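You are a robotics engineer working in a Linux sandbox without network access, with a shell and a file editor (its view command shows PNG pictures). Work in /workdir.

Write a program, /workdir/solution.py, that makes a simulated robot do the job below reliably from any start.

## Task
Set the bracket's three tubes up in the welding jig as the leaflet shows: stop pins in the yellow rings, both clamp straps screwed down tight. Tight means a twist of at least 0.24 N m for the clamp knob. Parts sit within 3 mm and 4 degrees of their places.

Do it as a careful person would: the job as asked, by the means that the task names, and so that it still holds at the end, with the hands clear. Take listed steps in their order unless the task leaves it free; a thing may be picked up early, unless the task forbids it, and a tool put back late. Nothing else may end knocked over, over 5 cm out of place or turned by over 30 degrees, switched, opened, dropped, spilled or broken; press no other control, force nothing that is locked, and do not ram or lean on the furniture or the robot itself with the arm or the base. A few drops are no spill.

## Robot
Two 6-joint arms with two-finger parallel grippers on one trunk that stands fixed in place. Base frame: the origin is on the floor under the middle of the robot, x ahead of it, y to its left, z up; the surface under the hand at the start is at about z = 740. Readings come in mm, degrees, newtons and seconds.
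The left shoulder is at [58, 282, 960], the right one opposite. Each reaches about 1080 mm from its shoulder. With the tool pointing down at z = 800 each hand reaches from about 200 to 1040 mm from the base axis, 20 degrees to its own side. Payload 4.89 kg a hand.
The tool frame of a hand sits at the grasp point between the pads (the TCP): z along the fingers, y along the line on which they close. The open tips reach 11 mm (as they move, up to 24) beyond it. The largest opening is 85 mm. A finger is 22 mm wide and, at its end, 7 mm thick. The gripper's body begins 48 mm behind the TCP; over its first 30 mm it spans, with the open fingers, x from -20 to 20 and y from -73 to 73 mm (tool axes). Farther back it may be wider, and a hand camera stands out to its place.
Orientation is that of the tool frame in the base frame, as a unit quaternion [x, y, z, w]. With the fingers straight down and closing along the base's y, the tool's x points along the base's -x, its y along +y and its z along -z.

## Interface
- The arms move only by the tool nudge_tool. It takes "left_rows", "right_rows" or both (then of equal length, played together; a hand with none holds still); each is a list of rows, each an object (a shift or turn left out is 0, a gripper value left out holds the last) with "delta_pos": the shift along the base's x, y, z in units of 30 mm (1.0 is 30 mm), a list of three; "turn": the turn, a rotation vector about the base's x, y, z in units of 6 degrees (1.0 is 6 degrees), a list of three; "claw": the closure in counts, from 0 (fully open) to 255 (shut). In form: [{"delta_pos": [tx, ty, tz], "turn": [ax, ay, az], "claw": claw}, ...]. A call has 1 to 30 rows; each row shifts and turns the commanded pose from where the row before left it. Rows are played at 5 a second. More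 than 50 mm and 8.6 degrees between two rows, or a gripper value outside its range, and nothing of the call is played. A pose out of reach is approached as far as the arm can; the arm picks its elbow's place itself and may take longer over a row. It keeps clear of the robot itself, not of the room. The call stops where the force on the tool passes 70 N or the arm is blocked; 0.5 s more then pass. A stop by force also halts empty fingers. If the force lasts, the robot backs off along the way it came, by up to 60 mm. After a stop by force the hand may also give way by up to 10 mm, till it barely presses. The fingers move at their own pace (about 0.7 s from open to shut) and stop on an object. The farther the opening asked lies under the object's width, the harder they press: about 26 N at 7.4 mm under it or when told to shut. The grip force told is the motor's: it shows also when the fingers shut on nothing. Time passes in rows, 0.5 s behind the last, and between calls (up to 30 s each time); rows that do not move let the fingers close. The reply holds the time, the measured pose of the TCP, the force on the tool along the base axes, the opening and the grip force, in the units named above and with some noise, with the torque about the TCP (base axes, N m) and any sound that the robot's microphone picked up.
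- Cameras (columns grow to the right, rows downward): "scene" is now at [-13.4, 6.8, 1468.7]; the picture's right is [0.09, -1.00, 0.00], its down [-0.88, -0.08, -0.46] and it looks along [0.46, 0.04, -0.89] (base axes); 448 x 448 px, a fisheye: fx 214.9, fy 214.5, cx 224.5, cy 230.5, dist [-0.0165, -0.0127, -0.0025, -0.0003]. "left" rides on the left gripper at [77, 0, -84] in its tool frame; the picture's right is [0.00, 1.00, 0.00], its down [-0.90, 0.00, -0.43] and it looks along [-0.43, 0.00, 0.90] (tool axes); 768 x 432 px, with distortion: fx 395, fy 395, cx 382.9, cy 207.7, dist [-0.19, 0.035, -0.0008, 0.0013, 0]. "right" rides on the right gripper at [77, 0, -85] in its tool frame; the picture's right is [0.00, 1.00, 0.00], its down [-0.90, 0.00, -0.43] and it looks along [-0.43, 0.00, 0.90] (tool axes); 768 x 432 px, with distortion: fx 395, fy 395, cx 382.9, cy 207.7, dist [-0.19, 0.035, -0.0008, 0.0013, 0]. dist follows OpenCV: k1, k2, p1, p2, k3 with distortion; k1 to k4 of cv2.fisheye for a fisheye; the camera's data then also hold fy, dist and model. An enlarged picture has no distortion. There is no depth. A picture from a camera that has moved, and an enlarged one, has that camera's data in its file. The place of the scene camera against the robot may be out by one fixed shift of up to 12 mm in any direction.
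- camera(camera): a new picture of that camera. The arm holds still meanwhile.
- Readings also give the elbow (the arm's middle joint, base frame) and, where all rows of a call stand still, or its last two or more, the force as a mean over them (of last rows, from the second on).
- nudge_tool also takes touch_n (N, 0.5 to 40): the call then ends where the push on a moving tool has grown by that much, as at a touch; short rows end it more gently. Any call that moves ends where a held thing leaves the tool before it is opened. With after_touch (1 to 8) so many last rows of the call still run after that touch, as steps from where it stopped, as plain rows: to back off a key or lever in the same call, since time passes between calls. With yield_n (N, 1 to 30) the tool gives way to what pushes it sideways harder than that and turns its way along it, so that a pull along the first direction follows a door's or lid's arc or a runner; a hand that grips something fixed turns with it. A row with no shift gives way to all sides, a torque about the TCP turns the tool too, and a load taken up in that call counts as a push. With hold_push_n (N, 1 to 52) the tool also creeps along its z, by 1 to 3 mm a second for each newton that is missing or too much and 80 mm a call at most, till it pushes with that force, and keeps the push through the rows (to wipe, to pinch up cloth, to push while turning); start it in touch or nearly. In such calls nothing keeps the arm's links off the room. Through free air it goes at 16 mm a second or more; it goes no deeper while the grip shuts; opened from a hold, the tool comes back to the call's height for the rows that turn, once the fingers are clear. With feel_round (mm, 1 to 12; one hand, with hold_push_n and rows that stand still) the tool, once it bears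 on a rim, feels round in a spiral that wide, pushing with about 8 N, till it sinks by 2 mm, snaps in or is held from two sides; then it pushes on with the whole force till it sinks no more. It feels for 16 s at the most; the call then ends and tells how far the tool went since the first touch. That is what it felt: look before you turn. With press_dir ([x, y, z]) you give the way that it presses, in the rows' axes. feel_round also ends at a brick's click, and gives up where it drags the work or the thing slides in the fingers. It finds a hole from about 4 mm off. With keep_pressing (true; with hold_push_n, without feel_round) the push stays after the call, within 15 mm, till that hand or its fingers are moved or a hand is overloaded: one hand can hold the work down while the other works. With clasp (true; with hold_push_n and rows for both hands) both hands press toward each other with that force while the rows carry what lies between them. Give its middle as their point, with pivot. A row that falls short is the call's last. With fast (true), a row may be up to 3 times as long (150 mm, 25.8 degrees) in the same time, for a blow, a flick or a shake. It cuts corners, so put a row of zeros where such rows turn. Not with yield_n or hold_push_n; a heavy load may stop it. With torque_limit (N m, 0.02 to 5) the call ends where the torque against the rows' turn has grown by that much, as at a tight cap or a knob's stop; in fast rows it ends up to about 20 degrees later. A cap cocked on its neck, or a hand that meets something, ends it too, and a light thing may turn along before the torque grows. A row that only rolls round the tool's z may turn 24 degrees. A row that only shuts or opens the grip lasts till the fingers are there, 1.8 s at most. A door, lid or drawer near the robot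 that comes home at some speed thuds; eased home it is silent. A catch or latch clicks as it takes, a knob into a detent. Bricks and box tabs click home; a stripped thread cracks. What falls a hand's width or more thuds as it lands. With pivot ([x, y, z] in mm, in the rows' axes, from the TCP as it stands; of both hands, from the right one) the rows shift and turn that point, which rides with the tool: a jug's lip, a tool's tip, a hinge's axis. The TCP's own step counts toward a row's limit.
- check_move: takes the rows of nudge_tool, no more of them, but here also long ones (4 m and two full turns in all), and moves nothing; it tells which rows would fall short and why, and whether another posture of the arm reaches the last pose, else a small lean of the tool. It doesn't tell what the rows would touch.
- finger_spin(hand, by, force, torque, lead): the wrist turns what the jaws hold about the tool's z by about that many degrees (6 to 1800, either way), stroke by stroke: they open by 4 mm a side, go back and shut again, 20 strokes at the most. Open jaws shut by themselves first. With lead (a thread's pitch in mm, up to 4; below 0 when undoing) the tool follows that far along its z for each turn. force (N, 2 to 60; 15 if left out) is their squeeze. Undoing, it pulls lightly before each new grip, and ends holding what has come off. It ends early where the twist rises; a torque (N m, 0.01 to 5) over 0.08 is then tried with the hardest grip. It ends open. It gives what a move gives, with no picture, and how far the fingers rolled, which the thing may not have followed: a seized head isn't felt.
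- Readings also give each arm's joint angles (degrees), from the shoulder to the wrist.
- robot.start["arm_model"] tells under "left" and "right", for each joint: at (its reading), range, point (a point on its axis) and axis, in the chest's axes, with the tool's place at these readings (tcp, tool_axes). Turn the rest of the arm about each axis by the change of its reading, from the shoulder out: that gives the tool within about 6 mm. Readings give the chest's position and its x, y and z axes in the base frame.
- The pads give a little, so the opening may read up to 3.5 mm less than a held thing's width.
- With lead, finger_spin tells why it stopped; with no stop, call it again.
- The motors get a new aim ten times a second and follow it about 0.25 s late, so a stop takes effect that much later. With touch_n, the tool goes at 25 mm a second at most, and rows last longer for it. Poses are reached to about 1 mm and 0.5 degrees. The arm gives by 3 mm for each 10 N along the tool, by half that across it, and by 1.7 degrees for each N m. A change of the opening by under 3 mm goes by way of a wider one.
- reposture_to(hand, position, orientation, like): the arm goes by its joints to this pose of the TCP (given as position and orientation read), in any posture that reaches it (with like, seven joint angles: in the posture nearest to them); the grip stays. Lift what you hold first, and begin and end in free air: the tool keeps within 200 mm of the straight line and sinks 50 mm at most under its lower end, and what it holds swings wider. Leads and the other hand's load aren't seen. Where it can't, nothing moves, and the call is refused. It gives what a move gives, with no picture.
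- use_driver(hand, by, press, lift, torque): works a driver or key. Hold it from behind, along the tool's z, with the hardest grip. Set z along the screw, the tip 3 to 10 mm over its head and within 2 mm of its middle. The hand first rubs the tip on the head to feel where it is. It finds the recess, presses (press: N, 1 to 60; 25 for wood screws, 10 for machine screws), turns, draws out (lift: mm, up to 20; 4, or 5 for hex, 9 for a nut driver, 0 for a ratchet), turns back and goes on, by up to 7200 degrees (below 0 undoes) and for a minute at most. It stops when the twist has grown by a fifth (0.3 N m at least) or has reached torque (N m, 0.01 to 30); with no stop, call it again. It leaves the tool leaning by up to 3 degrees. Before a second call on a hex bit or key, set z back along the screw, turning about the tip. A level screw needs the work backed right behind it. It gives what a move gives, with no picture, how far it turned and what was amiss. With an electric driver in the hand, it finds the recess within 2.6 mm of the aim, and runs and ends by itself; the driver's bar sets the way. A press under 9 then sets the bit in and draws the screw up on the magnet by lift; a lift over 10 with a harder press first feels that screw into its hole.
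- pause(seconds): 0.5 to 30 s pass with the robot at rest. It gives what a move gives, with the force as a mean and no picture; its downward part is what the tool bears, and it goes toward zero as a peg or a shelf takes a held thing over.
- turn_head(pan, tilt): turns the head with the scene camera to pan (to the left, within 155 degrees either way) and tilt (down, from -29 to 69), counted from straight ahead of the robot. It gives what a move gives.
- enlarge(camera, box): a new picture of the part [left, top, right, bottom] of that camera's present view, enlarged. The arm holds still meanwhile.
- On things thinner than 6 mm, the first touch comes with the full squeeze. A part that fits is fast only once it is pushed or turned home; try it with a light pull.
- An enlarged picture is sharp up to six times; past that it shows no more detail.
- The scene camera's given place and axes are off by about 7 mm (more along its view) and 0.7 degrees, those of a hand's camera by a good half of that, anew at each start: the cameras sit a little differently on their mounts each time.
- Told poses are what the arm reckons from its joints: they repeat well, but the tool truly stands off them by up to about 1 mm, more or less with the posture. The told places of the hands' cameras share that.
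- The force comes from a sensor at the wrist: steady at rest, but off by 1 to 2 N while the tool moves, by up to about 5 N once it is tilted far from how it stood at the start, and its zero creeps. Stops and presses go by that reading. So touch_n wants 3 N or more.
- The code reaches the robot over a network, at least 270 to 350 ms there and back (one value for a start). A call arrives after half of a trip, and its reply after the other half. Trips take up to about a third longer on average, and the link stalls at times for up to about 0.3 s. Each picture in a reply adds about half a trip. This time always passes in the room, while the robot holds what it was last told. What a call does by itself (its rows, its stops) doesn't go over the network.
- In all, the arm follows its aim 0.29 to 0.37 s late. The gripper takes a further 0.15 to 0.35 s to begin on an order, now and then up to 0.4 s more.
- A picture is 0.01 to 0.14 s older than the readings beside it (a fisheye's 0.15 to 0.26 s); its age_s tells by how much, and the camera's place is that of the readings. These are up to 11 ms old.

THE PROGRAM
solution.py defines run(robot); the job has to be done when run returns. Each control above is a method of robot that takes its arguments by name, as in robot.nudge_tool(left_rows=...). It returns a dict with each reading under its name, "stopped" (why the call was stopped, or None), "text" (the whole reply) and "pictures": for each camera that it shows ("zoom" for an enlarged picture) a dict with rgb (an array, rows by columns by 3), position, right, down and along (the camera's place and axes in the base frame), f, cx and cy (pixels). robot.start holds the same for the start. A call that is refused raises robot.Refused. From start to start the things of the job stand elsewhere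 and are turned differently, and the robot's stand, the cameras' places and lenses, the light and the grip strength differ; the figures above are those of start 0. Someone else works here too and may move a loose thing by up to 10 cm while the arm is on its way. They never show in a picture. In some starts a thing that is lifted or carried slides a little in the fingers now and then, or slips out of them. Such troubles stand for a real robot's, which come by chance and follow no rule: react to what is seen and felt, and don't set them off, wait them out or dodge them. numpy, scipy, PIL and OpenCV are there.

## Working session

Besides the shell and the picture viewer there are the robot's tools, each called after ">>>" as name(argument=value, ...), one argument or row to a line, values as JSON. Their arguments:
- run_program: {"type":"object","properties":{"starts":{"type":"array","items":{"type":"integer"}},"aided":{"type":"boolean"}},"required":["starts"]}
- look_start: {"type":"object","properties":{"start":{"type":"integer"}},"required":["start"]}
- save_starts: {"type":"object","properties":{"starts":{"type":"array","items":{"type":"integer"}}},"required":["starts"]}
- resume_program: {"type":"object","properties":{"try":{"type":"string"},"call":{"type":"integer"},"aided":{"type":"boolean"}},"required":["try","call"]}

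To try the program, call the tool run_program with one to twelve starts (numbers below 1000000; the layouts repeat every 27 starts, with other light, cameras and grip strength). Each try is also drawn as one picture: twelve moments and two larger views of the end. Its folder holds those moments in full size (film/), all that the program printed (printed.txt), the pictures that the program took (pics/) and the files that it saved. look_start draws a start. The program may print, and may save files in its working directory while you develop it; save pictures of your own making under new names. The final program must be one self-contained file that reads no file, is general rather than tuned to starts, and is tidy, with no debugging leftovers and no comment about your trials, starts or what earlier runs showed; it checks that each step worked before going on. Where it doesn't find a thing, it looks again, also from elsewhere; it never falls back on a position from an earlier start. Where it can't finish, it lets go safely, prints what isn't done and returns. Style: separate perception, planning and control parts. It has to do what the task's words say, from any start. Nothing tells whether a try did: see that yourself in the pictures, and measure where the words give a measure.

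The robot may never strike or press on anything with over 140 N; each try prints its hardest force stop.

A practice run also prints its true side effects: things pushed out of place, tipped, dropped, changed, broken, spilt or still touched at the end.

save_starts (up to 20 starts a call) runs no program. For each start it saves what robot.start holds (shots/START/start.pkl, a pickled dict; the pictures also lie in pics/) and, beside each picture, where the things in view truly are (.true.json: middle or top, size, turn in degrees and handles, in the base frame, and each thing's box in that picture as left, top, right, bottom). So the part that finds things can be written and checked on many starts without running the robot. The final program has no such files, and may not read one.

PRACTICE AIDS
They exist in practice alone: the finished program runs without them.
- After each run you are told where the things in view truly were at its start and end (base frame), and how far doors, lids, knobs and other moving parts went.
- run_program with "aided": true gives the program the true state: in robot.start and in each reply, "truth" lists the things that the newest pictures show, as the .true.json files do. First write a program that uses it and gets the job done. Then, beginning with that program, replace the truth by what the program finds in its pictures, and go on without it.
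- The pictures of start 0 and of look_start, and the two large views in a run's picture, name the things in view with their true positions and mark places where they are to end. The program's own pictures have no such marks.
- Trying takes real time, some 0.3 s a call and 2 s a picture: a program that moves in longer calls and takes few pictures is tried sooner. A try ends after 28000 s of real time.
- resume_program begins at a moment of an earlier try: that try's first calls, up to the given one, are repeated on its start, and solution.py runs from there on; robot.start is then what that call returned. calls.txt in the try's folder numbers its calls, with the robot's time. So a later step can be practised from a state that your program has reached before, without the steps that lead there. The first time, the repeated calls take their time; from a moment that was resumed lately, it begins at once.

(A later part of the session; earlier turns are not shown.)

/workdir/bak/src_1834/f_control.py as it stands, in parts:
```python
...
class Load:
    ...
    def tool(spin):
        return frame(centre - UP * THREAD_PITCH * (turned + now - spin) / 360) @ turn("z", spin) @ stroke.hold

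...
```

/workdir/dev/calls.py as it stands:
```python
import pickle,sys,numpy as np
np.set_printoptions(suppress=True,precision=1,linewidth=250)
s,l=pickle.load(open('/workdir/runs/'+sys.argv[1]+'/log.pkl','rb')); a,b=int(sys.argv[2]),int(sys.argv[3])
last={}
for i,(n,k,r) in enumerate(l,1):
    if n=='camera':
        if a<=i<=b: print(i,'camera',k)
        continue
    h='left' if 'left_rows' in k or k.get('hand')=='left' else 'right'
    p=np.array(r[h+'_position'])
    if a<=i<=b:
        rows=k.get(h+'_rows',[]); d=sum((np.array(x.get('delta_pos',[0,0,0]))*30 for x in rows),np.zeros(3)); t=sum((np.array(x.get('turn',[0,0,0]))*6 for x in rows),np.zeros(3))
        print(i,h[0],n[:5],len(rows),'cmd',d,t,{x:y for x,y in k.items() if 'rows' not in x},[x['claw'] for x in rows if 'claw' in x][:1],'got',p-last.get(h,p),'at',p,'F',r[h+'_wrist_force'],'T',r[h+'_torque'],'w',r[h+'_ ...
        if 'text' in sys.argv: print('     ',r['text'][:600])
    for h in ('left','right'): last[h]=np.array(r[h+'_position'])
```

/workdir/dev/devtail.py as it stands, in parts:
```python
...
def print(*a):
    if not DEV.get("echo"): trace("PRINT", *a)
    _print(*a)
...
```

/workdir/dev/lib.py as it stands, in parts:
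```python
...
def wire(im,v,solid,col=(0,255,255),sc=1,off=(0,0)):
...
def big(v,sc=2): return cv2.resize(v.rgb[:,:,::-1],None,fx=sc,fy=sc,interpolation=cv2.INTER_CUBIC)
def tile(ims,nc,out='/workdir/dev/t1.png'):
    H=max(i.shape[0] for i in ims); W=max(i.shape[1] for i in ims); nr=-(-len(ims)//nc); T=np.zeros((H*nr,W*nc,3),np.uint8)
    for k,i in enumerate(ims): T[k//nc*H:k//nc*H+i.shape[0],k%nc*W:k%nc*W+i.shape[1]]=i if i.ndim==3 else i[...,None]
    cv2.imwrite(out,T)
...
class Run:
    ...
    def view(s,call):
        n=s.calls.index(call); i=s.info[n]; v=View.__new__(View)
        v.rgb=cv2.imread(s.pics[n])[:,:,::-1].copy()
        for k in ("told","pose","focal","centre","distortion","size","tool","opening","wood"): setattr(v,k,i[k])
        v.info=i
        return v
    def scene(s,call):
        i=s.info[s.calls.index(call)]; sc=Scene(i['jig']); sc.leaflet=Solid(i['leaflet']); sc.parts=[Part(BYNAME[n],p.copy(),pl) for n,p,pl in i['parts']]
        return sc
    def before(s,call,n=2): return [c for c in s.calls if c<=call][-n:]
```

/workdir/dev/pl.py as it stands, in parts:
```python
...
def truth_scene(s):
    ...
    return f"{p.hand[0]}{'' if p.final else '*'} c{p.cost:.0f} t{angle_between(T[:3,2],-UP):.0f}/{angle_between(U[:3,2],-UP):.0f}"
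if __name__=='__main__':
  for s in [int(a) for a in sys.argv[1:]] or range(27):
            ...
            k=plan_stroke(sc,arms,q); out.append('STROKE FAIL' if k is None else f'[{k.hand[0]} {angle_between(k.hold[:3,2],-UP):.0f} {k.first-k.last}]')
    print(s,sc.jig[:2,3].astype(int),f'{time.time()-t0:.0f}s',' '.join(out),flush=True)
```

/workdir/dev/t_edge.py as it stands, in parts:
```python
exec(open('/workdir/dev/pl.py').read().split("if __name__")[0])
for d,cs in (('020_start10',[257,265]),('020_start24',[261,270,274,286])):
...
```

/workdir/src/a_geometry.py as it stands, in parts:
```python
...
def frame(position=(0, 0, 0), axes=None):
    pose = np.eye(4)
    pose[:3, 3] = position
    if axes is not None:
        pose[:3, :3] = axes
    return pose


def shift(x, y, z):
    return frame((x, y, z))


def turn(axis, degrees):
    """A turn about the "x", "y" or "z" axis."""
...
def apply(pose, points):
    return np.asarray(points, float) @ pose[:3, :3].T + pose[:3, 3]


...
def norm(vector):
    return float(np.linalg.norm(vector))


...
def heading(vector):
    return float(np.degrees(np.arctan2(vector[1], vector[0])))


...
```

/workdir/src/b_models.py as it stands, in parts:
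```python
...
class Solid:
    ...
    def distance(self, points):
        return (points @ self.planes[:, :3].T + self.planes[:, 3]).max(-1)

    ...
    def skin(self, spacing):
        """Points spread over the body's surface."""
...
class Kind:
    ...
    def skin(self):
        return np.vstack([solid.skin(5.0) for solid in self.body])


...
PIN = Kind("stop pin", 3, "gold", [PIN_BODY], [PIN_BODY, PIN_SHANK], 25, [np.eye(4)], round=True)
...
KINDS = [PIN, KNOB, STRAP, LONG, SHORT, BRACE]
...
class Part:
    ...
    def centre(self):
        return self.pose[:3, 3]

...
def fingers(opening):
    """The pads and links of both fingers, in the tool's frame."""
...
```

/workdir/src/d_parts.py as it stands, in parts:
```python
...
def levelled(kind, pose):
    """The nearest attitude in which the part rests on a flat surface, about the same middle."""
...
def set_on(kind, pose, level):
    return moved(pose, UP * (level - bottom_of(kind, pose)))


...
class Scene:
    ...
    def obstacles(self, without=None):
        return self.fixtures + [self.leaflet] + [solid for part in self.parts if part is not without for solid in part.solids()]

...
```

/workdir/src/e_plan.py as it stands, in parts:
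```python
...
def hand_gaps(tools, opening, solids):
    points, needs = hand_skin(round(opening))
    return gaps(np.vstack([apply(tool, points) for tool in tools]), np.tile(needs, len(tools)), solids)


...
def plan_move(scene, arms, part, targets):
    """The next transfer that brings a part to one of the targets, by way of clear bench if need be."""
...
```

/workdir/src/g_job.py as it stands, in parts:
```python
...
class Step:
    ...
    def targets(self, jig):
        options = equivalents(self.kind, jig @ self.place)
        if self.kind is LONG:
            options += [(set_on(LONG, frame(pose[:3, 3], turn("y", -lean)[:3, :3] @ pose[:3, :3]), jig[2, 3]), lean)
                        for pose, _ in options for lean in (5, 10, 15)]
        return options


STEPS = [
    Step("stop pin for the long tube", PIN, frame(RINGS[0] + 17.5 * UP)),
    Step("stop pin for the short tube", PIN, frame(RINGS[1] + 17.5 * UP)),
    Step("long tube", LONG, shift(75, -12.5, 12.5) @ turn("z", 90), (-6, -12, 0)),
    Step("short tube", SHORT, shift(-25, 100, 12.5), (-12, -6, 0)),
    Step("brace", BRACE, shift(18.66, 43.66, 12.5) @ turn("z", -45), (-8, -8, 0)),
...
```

```bash
cd /workdir && python dev/calls.py 021_start25 255 292 | cut -c1-260; echo; python dev/calls.py 021_start22 98 120 | cut -c1-280; grep -n "long tube" runs/021_start22/trace.txt | cut -c1-200
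```

```text
255 r nudge 15 cmd [-31.  -25.2  -6.4] [ -9.9  -8.8 -69.5] {} [138] got [-30.4 -25.   -6.9] at [ 750.3 -199.2  834.4] F [0.3, -0.2, 0.2] T [0.03, 0.02, 0.0] w 38.9 j6 -14.4 
256 camera {'camera': 'right'}
257 r nudge 2 cmd [ 0.6 -0.8  0.8] [-0.2 -0.   0.3] {} [] got [ 0.9 -0.3  1.3] at [ 751.2 -199.5  835.7] F [0.4, 0.2, 0.1] T [-0.03, 0.04, 0.0] w 38.9 j6 -14.3 
258 r nudge 2 cmd [-0.3 -0.5 -0.5] [ 0.4 -0.   0.3] {} [] got [-0.1 -1.2 -0.1] at [ 751.1 -200.7  835.6] F [0.5, -0.3, 0.0] T [0.05, 0.06, -0.01] w 38.9 j6 -15.0 
259 r nudge 18 cmd [ -0.  -0. -70.] [0. 0. 0.] {'touch_n': 4.0} [] got [ -0.8   0.1 -60.8] at [ 750.3 -200.6  774.8] F [0.1, -0.5, 0.4] T [0.08, 0.02, -0.02] w 38.9 j6 -15.0 row 17 (right hand): the force on the tool change
260 r nudge 7 cmd [ 0. -0. 25.] [0. 0. 0.] {'touch_n': 10.0} [] got [ 0.2  0.2 25.8] at [ 750.5 -200.4  800.6] F [-0.2, -0.1, -0.2] T [0.01, -0.05, -0.02] w 38.9 j6 -15.0 
261 r nudge 2 cmd [ 0.2  0.1 30.8] [ 0.1 -0.1 -0. ] {} [] got [ 0.5 -0.2 31.1] at [ 751.  -200.6  831.7] F [0.2, -0.2, -0.2] T [0.04, 0.01, -0.02] w 38.9 j6 -15.0 
262 r nudge 14 cmd [39.3 11.4 11.1] [-12.6  -2.4 -53. ] {} [0] got [39.5 11.5 10.8] at [ 790.5 -189.1  842.5] F [0.1, -0.1, -0.1] T [-0.01, 0.0, -0.01] w 85.3 j6 42.3 
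263 camera {'camera': 'right'}
264 r nudge 24 cmd [-8.4 14.6  0. ] [ 29.   16.9 120.2] {} [0] got [-8.2 14.2 -0.1] at [ 782.3 -174.9  842.4] F [0.8, 0.0, -0.5] T [0.01, 0.11, -0.01] w 85.3 j6 -84.7 
265 camera {'camera': 'right'}
266 r nudge 15 cmd [-31.  -25.2  -6.4] [-10.   -8.8 -69.5] {} [138] got [-31.6 -25.6  -6.1] at [ 750.7 -200.5  836.3] F [0.4, 0.2, 0.6] T [-0.01, 0.04, -0.01] w 39.7 j6 -14.6 
267 camera {'camera': 'right'}
268 r nudge 2 cmd [ 0.6  0.4 -1. ] [0.1 0.1 0.1] {} [] got [ 0.1  0.1 -1. ] at [ 750.8 -200.4  835.3] F [0.3, 0.1, 0.3] T [-0.01, 0.03, -0.01] w 39.7 j6 -14.6 
269 r nudge 18 cmd [ -0.  -0. -70.] [0. 0. 0.] {'touch_n': 4.0} [] got [  0.2   0.9 -58.9] at [ 751.  -199.5  776.4] F [-0.3, 0.0, 1.0] T [0.0, 0.02, -0.02] w 39.7 j6 -14.6 row 17 (right hand): the force on the tool change
270 r nudge 7 cmd [-0.1  0.  25. ] [0. 0. 0.] {'touch_n': 10.0} [] got [-0.2 -0.2 25.3] at [ 750.8 -199.7  801.7] F [0.4, -0.3, -0.2] T [0.04, 0.03, -0.02] w 39.7 j6 -14.6 
271 r nudge 2 cmd [-0.2 -0.3 30.3] [0.1 0.  0. ] {} [] got [-0.2 -0.2 29.6] at [ 750.6 -199.9  831.3] F [0.5, -0.1, -0.2] T [0.01, 0.04, -0.05] w 39.7 j6 -14.6 
272 r nudge 14 cmd [39.1 10.6 10. ] [-12.4  -2.4 -52.7] {} [0] got [39.1 10.4 10.4] at [ 789.7 -189.5  841.7] F [0.1, 0.3, 0.6] T [-0.01, 0.0, -0.03] w 85.3 j6 42.5 
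273 camera {'camera': 'right'}
274 r nudge 24 cmd [-8.4 14.6  0. ] [ 29.1  16.9 120.2] {} [0] got [-8.4 14.4  0. ] at [ 781.3 -175.1  841.7] F [0.7, 0.1, -0.6] T [0.0, 0.09, 0.0] w 85.3 j6 -84.7 
275 camera {'camera': 'right'}
276 r nudge 15 cmd [-31.  -25.3  -6.4] [-10.1  -8.8 -69.5] {} [138] got [-30.7 -25.7  -6.6] at [ 750.6 -200.8  835.1] F [0.4, -0.2, 0.3] T [0.04, 0.02, 0.0] w 39.7 j6 -15.0 
277 camera {'camera': 'right'}
278 r nudge 2 cmd [0.6 0.9 0.1] [-0.4 -0.3 -0.2] {} [] got [0.  1.3 0. ] at [ 750.6 -199.5  835.1] F [0.2, -0.3, 0.1] T [0.06, -0.01, 0.01] w 39.7 j6 -14.2 
279 r nudge 18 cmd [ -0.  -0. -70.] [0. 0. 0.] {'touch_n': 4.0} [] got [  0.1   0.  -59.8] at [ 750.7 -199.5  775.3] F [0.9, 0.2, 0.2] T [-0.02, 0.1, 0.0] w 39.7 j6 -14.2 row 18 (right hand): the force on the tool change
280 r nudge 7 cmd [-0.1  0.1 25. ] [0. 0. 0.] {'touch_n': 10.0} [] got [ 0.4 -0.4 25.5] at [ 751.1 -199.9  800.8] F [0.5, -0.1, -0.5] T [0.01, 0.05, -0.02] w 39.7 j6 -14.2 
281 r nudge 2 cmd [ 0.4 -0.4 30.5] [0.1 0.  0. ] {} [] got [ 0.2  0.  30.4] at [ 751.3 -199.9  831.2] F [0.8, -0.1, -0.3] T [0.0, 0.09, -0.04] w 39.7 j6 -14.2 
282 r nudge 14 cmd [38.8 10.7 10.9] [-12.2  -2.4 -52.5] {} [0] got [38.8 10.3 11.3] at [ 790.1 -189.6  842.5] F [-0.2, 0.3, 0.5] T [-0.03, -0.03, 0.0] w 84.8 j6 42.8 
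283 camera {'camera': 'right'}
284 r nudge 24 cmd [-8.4 14.6  0. ] [ 29.   16.9 120.2] {} [0] got [-8.1 15.2  0.4] at [ 782.  -174.4  842.9] F [0.7, -0.1, -0.5] T [0.03, 0.1, -0.03] w 84.8 j6 -84.6 
285 camera {'camera': 'right'}
286 r nudge 14 cmd [-26.7 -23.5  -5.9] [-19.2  -1.9 -68.2] {} [138] got [-27.5 -23.6  -6. ] at [ 754.5 -198.   836.9] F [0.3, 0.4, 0.0] T [-0.04, 0.03, 0.0] w 39.7 j6 -13.4 
287 camera {'camera': 'right'}
288 r nudge 2 cmd [ 0.9 -0.3 -1.3] [ 0.2 -0.  -0.1] {} [] got [ 1.  -0.2 -1.1] at [ 755.5 -198.2  835.8] F [0.7, 0.5, -0.5] T [-0.07, 0.11, -0.02] w 39.7 j6 -13.7 
289 r nudge 18 cmd [-11.3  -4.5 -68.9] [0. 0. 0.] {'touch_n': 4.0} [] got [-10.8  -3.7 -69.1] at [ 744.7 -201.9  766.7] F [0.6, 0.3, -0.3] T [-0.04, 0.07, -0.02] w 39.7 j6 -13.8 
290 camera {'camera': 'right'}
291 r nudge 1 cmd [0. 0. 0.] [0. 0. 0.] {} [255] got [0.2 0.  0. ] at [ 744.9 -201.9  766.7] F [0.7, 0.1, -0.6] T [-0.11, 0.11, -0.01] w 25.2 j6 -13.8 
292 r nudge 5 cmd [ 0.8  0.9 16. ] [ 0.3 -0.1 -0.1] {'touch_n': 15.0} [] got [ 0.5  0.4 16.2] at [ 745.4 -201.5  782.9] F [0.6, 0.1, -2.6] T [-0.03, 0.1, -0.03] w 25.2 j6 -13.8 

98 l nudge 14 cmd [-35.5  -5.2 -35.2] [ -3.6 -13.  -67.6] {} [138] got [-35.   -5.4 -35.5] at [746.8 240.1 843. ] F [-0.3, -0.4, 0.8] T [0.03, -0.02, 0.02] w 39.1 j6 13.2 
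99 camera {'camera': 'left'}
100 l nudge 2 cmd [-0.6  0.5  0.9] [ 0.3  0.4 -0.2] {} [] got [-0.6  1.   0.7] at [746.2 241.1 843.7] F [0.3, -0.2, 0.4] T [0.02, 0.06, -0.01] w 39.1 j6 12.7 
101 l nudge 18 cmd [ 12.    1.9 -68.9] [0. 0. 0.] {'touch_n': 4.0} [] got [ 12.7   1.8 -68.7] at [758.9 242.9 775. ] F [-0.3, -0.5, 0.5] T [0.07, -0.03, -0.01] w 39.1 j6 12.5 
102 camera {'camera': 'left'}
103 l nudge 1 cmd [0. 0. 0.] [0. 0. 0.] {} [255] got [-0.1  0.   0.2] at [758.8 242.9 775.2] F [-1.4, -0.5, 1.6] T [0.0, 0.13, 0.02] w 24.8 j6 12.5 
104 l nudge 5 cmd [ 0.5  0.5 16.3] [-0.1  0.2 -0.4] {'touch_n': 15.0} [] got [ 0.4  0.1 16.8] at [759.2 243.  792. ] F [0.2, 0.0, -4.3] T [0.0, 0.02, -0.01] w 24.8 j6 12.5 
105 l nudge 21 cmd [ 124.  -215.2   77.8] [ -2.4   2.2 -98.7] {} [] got [ 124.6 -215.    77.6] at [883.8  28.  869.6] F [-0.5, 0.4, -2.7] T [-0.04, -0.08, 0.02] w 24.8 j6 -75.9 
106 camera {'camera': 'left'}
107 l nudge 2 cmd [-1.6 -0.6 -0.1] [ 0.  -0.   0.6] {} [] got [-1.7 -0.5 -0.3] at [882.1  27.5 869.3] F [0.0, 0.4, -2.8] T [-0.02, -0.01, 0.01] w 24.8 j6 -75.3 
108 l nudge 2 cmd [  0.1  -0.1 -38.4] [-0.1 -0.2  0.1] {} [] got [ -0.2  -0.1 -38.4] at [881.9  27.4 830.9] F [-0.2, 0.0, -2.9] T [-0.01, 0.0, 0.0] w 24.8 j6 -75.3 
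109 l nudge 22 cmd [  0.   0. -52.] [0. 0. 0.] {'touch_n': 6.0} [] got [  0.4  -0.3 -37.3] at [882.3  27.1 793.6] F [-0.3, 0.8, -1.2] T [-0.2, 0.0, 0.0] w 24.8 j6 -75.3 row 15 (left hand): the force on the tool changed
110 l nudge 5 cmd [-0.1  0.3 -5.7] [-0.   0.3  0.1] {'touch_n': 14.0} [] got [ 0.2  0.  -0.1] at [882.5  27.1 793.5] F [-0.2, -1.8, 6.6] T [0.14, 0.09, -0.17] w 24.8 j6 -75.2 
111 l nudge 2 cmd [-0.  -0.   0.6] [ 0.  -0.1 -0. ] {} [] got [0. 0. 0.] at [882.5  27.1 793.5] F [-1.1, -2.4, 6.8] T [0.11, 0.08, 0.04] w 24.8 j6 -75.2 
112 l nudge 15 cmd [19.8  0.  -0.6] [-0.   0.1  0. ] {'touch_n': 7.0} [] got [1.4 0.4 0. ] at [883.9  27.5 793.5] F [-0.5, 0.6, -0.4] T [-0.24, -0.06, 0.02] w 24.8 j6 -75.1 row 3 (left hand): the force on the tool changed 
113 l nudge 2 cmd [-0.8 -0.   0. ] [ 0.1 -0.  -0.2] {} [] got [-1.3 -0.8  0.1] at [882.6  26.7 793.6] F [-0.5, 0.0, -2.8] T [-0.01, -0.07, -0.01] w 24.8 j6 -75.1 
114 l nudge 2 cmd [ 0.5  0.8 -0.1] [ 0.2 -0.1 -0. ] {} [] got [ 1.1  1.4 -0.2] at [883.7  28.1 793.4] F [-0.2, -0.2, -3.3] T [0.01, -0.04, 0.0] w 24.8 j6 -75.2 
115 l nudge 19 cmd [ 0.6 25.9 -0.1] [-0.   0.1  0. ] {'touch_n': 7.0} [] got [-0.8 10.7  0.3] at [882.9  38.8 793.7] F [-0.8, -0.8, -2.4] T [-0.02, -0.04, 0.0] w 24.8 j6 -76.0 row 12 (left hand): the force on the tool changed
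116 l nudge 5 cmd [4. 4. 0.] [-0. -0. -0.] {'touch_n': 10.0} [] got [ 2.3  0.  -0.3] at [885.2  38.8 793.4] F [-0.8, -2.2, -3.0] T [-0.3, -0.13, 0.04] w 24.8 j6 -76.0 row 5 (left hand): the force on the tool changed 
117 l nudge 2 cmd [ 0.  0. -2.] [ 0.  0. -0.] {'touch_n': 4.0} [] got [-0.2  0.   0. ] at [885.   38.8 793.4] F [-0.9, -2.6, 0.6] T [-0.25, -0.04, 0.01] w 24.8 j6 -76.0 
118 l nudge 1 cmd [0. 0. 0.] [0. 0. 0.] {} [154] got [0.1 0.  0. ] at [885.1  38.8 793.4] F [-0.4, -0.1, 0.3] T [0.02, -0.07, 0.01] w 33.6 j6 -76.0 
119 l nudge 7 cmd [-0.2  4.3 26.6] [ 0.  -0.  -0.2] {'touch_n': 10.0} [] got [-1.1  5.4 24.2] at [884.   44.2 817.6] F [-0.4, 0.0, -0.6] T [-0.01, -0.07, -0.01] w 33.6 j6 -76.6 
120 l nudge 2 cmd [-1.1  6.1 29.2] [ 0.3 -0.  -0.3] {} [] got [-1.   6.5 29.2] at [883.   50.7 846.8] F [-0.3, 0.0, 0.1] T [0.01, -0.06, 0.01] w 33.6 j6 -77.4 
5:[40] == stop pin for the long tube 111.7
17:[91] == long tube 250.7
18:[99] pick long tube [761.3 242.4 752.6] 0 left True 2.7 tilt 10 corr [-0.6  0.4  0.3] 1.0 TRUE-this [-0.7 -0.8 -0.3] yaw 0 tilt 0
22:[124] sits long tube True 0.99 [-2.5  0.3 -0.9] [-0.1  0.1 -0.1] TRUE-this [-3.8 -0.9 -0.1] yaw -0 tilt 0
51:[243] == strap on the long tube 620.1
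65:[297] sits long tube True 0.94 [ 0.4 -0.4  1.4] [0.5 0.3 0.3] TRUE-this [-0.8 -0.9 -0.1] yaw -0 tilt 0
71:[297] == knob on the long tube's strap 757.2
127:[471] sits long tube True 0.96 [ 0.5 -0.1  0.1] [-0.   1.   0.3] TRUE-this [-0.8 -0.9 -0.1] yaw -0 tilt 0
```

```bash
cd /workdir && cat > /tmp/v.py <<'EOF'
exec(open('/workdir/dev/lib.py').read())
R=Run('021_start25'); ims=[]
for c in (254,256,267,290):
    c=R.before(c,1)[0]; v=R.view(c); sc=R.scene(c); im=big(v,2)
    for s in sc.fixtures[1:]: wire(im,v,s,sc=2)
    ims.append(im[60:700,400:1200])
tile(ims,2)
EOF
python /tmp/v.py
```

```text
(no output)
```

View /workdir/dev/t1.png

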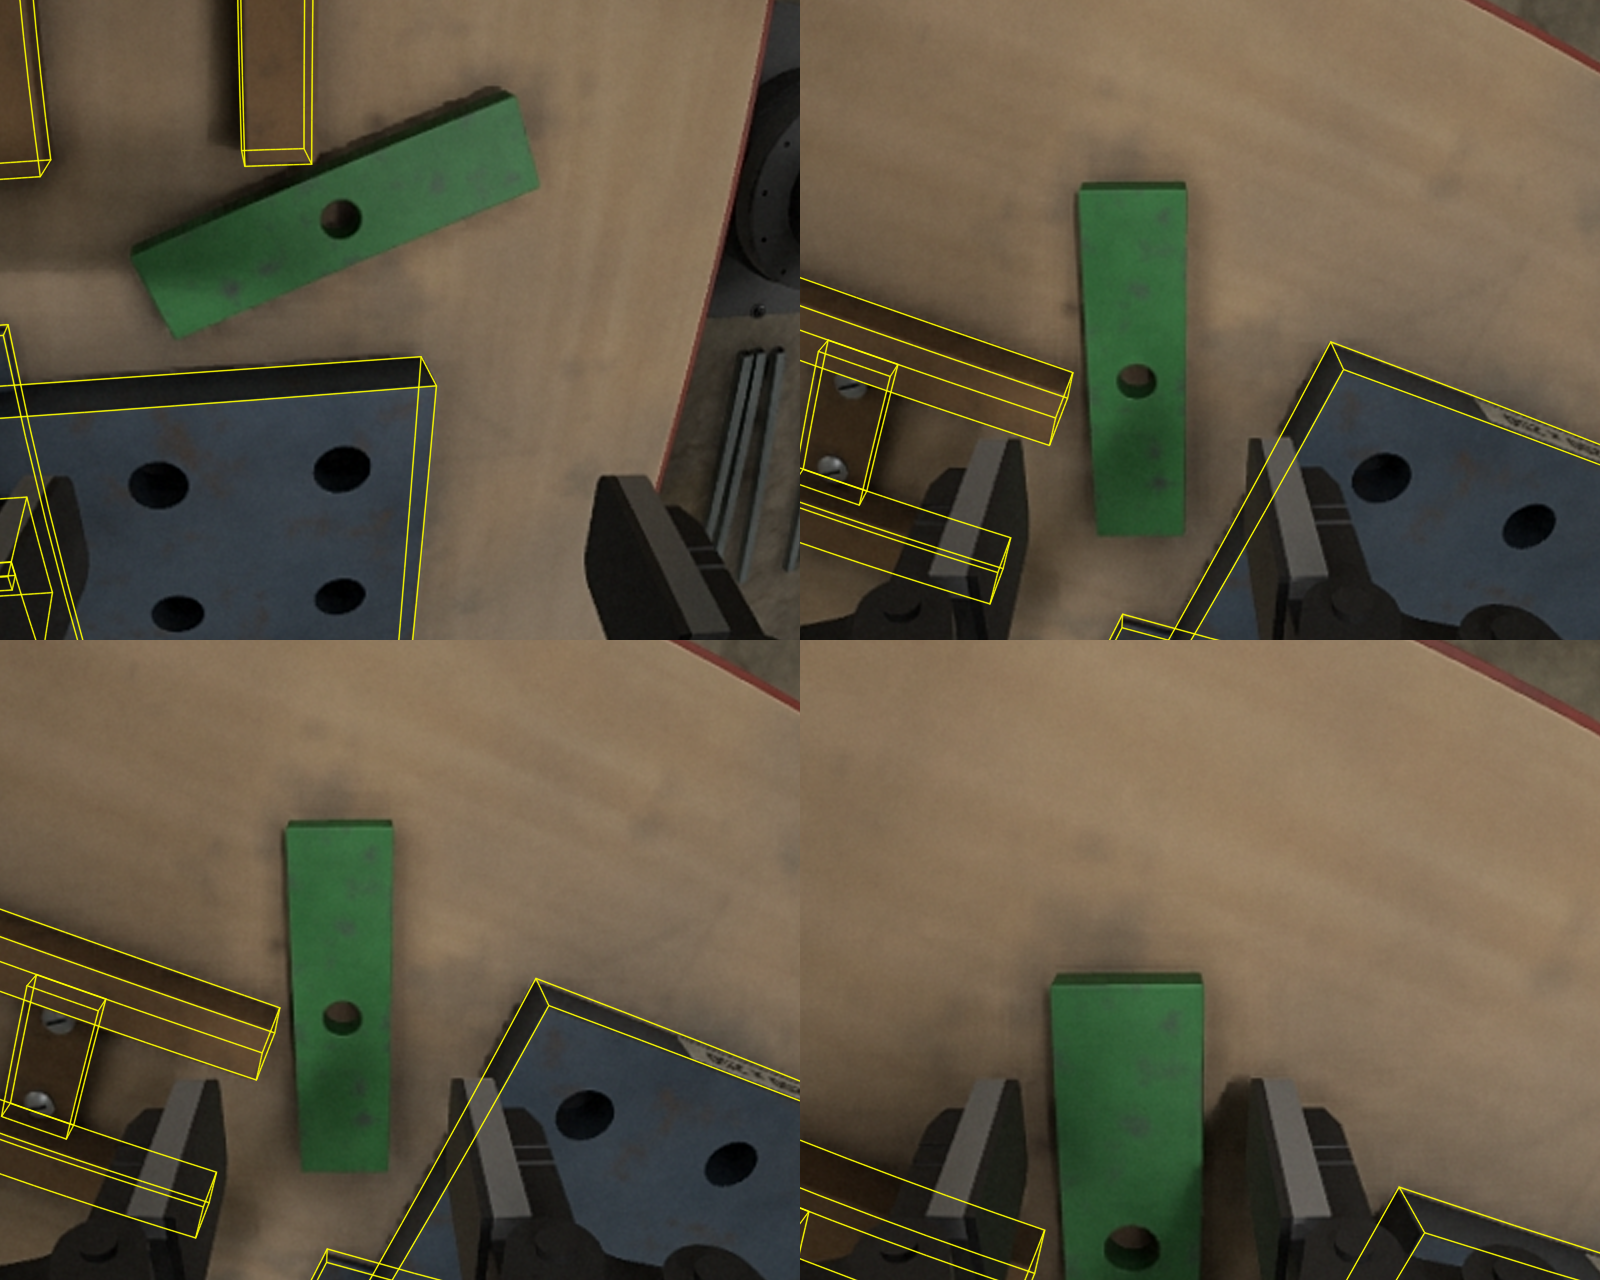

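```bash
cd /workdir && cat > /tmp/v.py <<'EOF'
exec(open('/workdir/dev/lib.py').read())
R=Run('021_start25'); v=R.view(267); sc=R.scene(267)
T=v.tool@shift(0,0,70); print(T[:3,3],sc.jig[:3,3])
for name,h in zip(('pad','pad','back','back','link','link'),fingers(39)):
    P=apply(T,h.skin(0.7)); d=[(round(float(s.distance(P).min()),1),i) for i,s in enumerate(sc.fixtures)]; print(name,sorted(d)[:3])
print(sorted(hand_gaps([T],39,sc.fixtures)))
EOF
python /tmp/v.py
```

```text
[ 750.9 -200.6  766.3] [864.   -0.8 756. ]
pad [(3.4, 0), (21.1, 1), (27.9, 15)]
pad [(0.0, 15), (3.5, 0), (28.4, 17)]
back [(10.4, 0), (17.1, 1), (33.6, 15)]
back [(1.5, 15), (10.5, 0), (24.2, 17)]
link [(24.4, 1), (27.9, 15), (40.4, 0)]
link [(26.6, 15), (33.6, 17), (40.6, 0)]
[np.float64(0.04835503598633295), np.float64(3.403433776412271), np.float64(17.117663138448336)]
```

```bash
cd /workdir && cat > dev/mc.py <<'EOF'
"""planner Monte Carlo: parts moved by up to 10 cm"""
exec(open('/workdir/dev/pl.py').read().split("if __name__")[0])
rng=np.random.default_rng(int(sys.argv[1])); N=int(sys.argv[2]); bad=[]; n=0
for s in [int(a) for a in sys.argv[3:]] or range(27):
    sc=truth_scene(s)
    for st in STEPS:
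        c=[q for q in sc.parts if q.kind is st.kind and not q.placed]
        if not c: continue
        q=min(c,key=lambda q:norm(q.centre[:2]-(700,0))); P0=q.pose
        for i in range(N):
            for _ in range(30):
                a=rng.uniform(0,360); d=rng.uniform(50,100)
                att=frame(axes=levelled(q.kind,P0)[:3,:3])
                if q.kind is PIN and rng.random()<0.4: att=turn('z',rng.uniform(0,360))@turn('y',90)
                P=set_on(q.kind,frame(P0[:3,3]+d*turn('z',a)[:3,0])@turn('z',rng.uniform(-10,10))@att,740)
                X=apply(P,q.kind.skin)
                if all(o.distance(X).min()>3 for o in sc.obstacles(q)[1:]) and sc.bench.distance(P[:3,3]*[1,1,0]+[0,0,720])<-15: break
            else: continue
            q.pose=P; n+=1; t0=time.time(); p=plan_move(sc,arms,q,st.targets(sc.jig))
            if p is None:
                others=sc.parts; sc.parts=[x for x in others if x.placed or x is q]; p2=plan_move(sc,arms,q,st.targets(sc.jig)); sc.parts=others
                print(s,st.name,P[:3,3].round(),'yaw',round(heading(P[:3,0 if not q.kind.round else 2])),'up' if P[2,2]>.7 else 'lying','r',round(min(norm(P[:2,3]-a.shoulder[:2]) for a in arms.values())),'without other parts:',p2 is not None,f'{time.time()-t0:.0f}s',flush=True)
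                bad.append((s,STEPS.index(st),KINDS.index(q.kind),P))
        q.pose=sc.jig@st.place; q.placed=True
print(len(bad),'of',n); pickle.dump(bad,open(f'dev/bad{sys.argv[1]}.pkl','wb'))
EOF
(timeout 560 python dev/mc.py 1 5 $(seq 0 13) > /tmp/mc1.txt &  timeout 560 python dev/mc.py 2 5 $(seq 14 26) > /tmp/mc2.txt; wait); cat /tmp/mc1.txt /tmp/mc2.txt
```

```text
0 stop pin for the long tube [ 702. -244.  752.] yaw -11 lying r 666 without other parts: True 9s
0 stop pin for the brace [1073. -385.  752.] yaw 122 lying r 1014 without other parts: False 19s
0 stop pin for the brace [1075. -410.  752.] yaw -71 lying r 1015 without other parts: False 17s
1 stop pin for the brace [1042. -513.  752.] yaw -78 lying r 986 without other parts: False 19s
1 strap on the long tube [ 723. -229.  744.] yaw 0 up r 690 without other parts: False 28s
2 stop pin for the short tube [1001. -168.  752.] yaw 11 lying r 974 without other parts: False 9s
3 stop pin for the brace [1095. -404.  752.] yaw 103 lying r 1035 without other parts: False 16s
3 stop pin for the brace [1002. -357.  752.] yaw 23 lying r 945 without other parts: False 15s
4 stop pin for the short tube [ 903. -222.  752.] yaw 30 lying r 866 without other parts: False 8s
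5 stop pin for the long tube [1047. -206.  752.] yaw 28 lying r 1010 without other parts: False 13s
5 stop pin for the brace [1083. -186.  752.] yaw 65 lying r 1049 without other parts: False 16s
5 stop pin for the brace [1172. -240.  752.] yaw 60 lying r 1126 without other parts: False 17s
5 stop pin for the brace [1136. -220.  772.] yaw 0 up r 1095 without other parts: False 2s
6 stop pin for the brace [963. -75. 752.] yaw 63 lying r 966 without other parts: False 17s
7 stop pin for the long tube [1005.  -55.  752.] yaw 97 lying r 1013 without other parts: False 12s
12 strap on the long tube [743. -75. 744.] yaw -5 up r 766 without other parts: False 32s
13 stop pin for the brace [1089. -265.  752.] yaw -51 lying r 1040 without other parts: False 18s
17 of 694
14 stop pin for the brace [ 994. -173.  752.] yaw 86 lying r 966 without other parts: False 17s
14 strap on the long tube [ 754. -124.  744.] yaw -7 up r 755 without other parts: False 24s
16 stop pin for the short tube [1014.  -41.  752.] yaw 97 lying r 1026 without other parts: False 16s
16 short tube [1068.  465.  752.] yaw -81 up r 1009 without other parts: False 8s
16 short tube [1005.  383.  752.] yaw -93 up r 946 without other parts: False 7s
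16 short tube [1049.  448.  752.] yaw -85 up r 990 without other parts: False 8s
16 short tube [1006.  567.  752.] yaw -93 up r 958 without other parts: False 11s
16 short tube [1039.  455.  752.] yaw -93 up r 980 without other parts: False 7s
20 stop pin for the short tube [975. -37. 752.] yaw -68 lying r 992 without other parts: False 12s
20 stop pin for the short tube [1000.  -83.  752.] yaw 4 lying r 998 without other parts: False 6s
20 strap on the long tube [ 739. -177.  744.] yaw -1 up r 721 without other parts: False 38s
21 stop pin for the brace [1028. -329.  752.] yaw 57 lying r 972 without other parts: False 19s
21 strap on the long tube [ 731. -177.  744.] yaw -1 up r 714 without other parts: False 41s
22 stop pin for the long tube [993. -75. 752.] yaw -17 lying r 995 without other parts: False 16s
22 strap on the long tube [ 728. -123.  744.] yaw 0 up r 731 without other parts: False 29s
22 strap on the long tube [ 719. -121.  744.] yaw -6 up r 724 without other parts: False 25s
23 stop pin for the long tube [1076.  -31.  772.] yaw 0 up r 1088 without other parts: False 1s
23 stop pin for the long tube [1036.  -42.  752.] yaw 59 lying r 1047 without other parts: False 10s
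24 stop pin for the long tube [ 789. -221.  752.] yaw 25 lying r 755 without other parts: False 16s
25 stop pin for the long tube [ 870. -284.  752.] yaw 149 lying r 821 without other parts: True 19s
25 stop pin for the long tube [ 846. -186.  752.] yaw -175 lying r 820 without other parts: False 34s
26 stop pin for the brace [1045. -273.  752.] yaw 110 lying r 996 without other parts: False 19s
26 strap on the long tube [ 763. -120.  744.] yaw 1 up r 764 without other parts: False 19s
26 knob on the long tube's strap [1032.  -38.  752.] yaw 0 up r 1045 without other parts: False 3s
24 of 648
```

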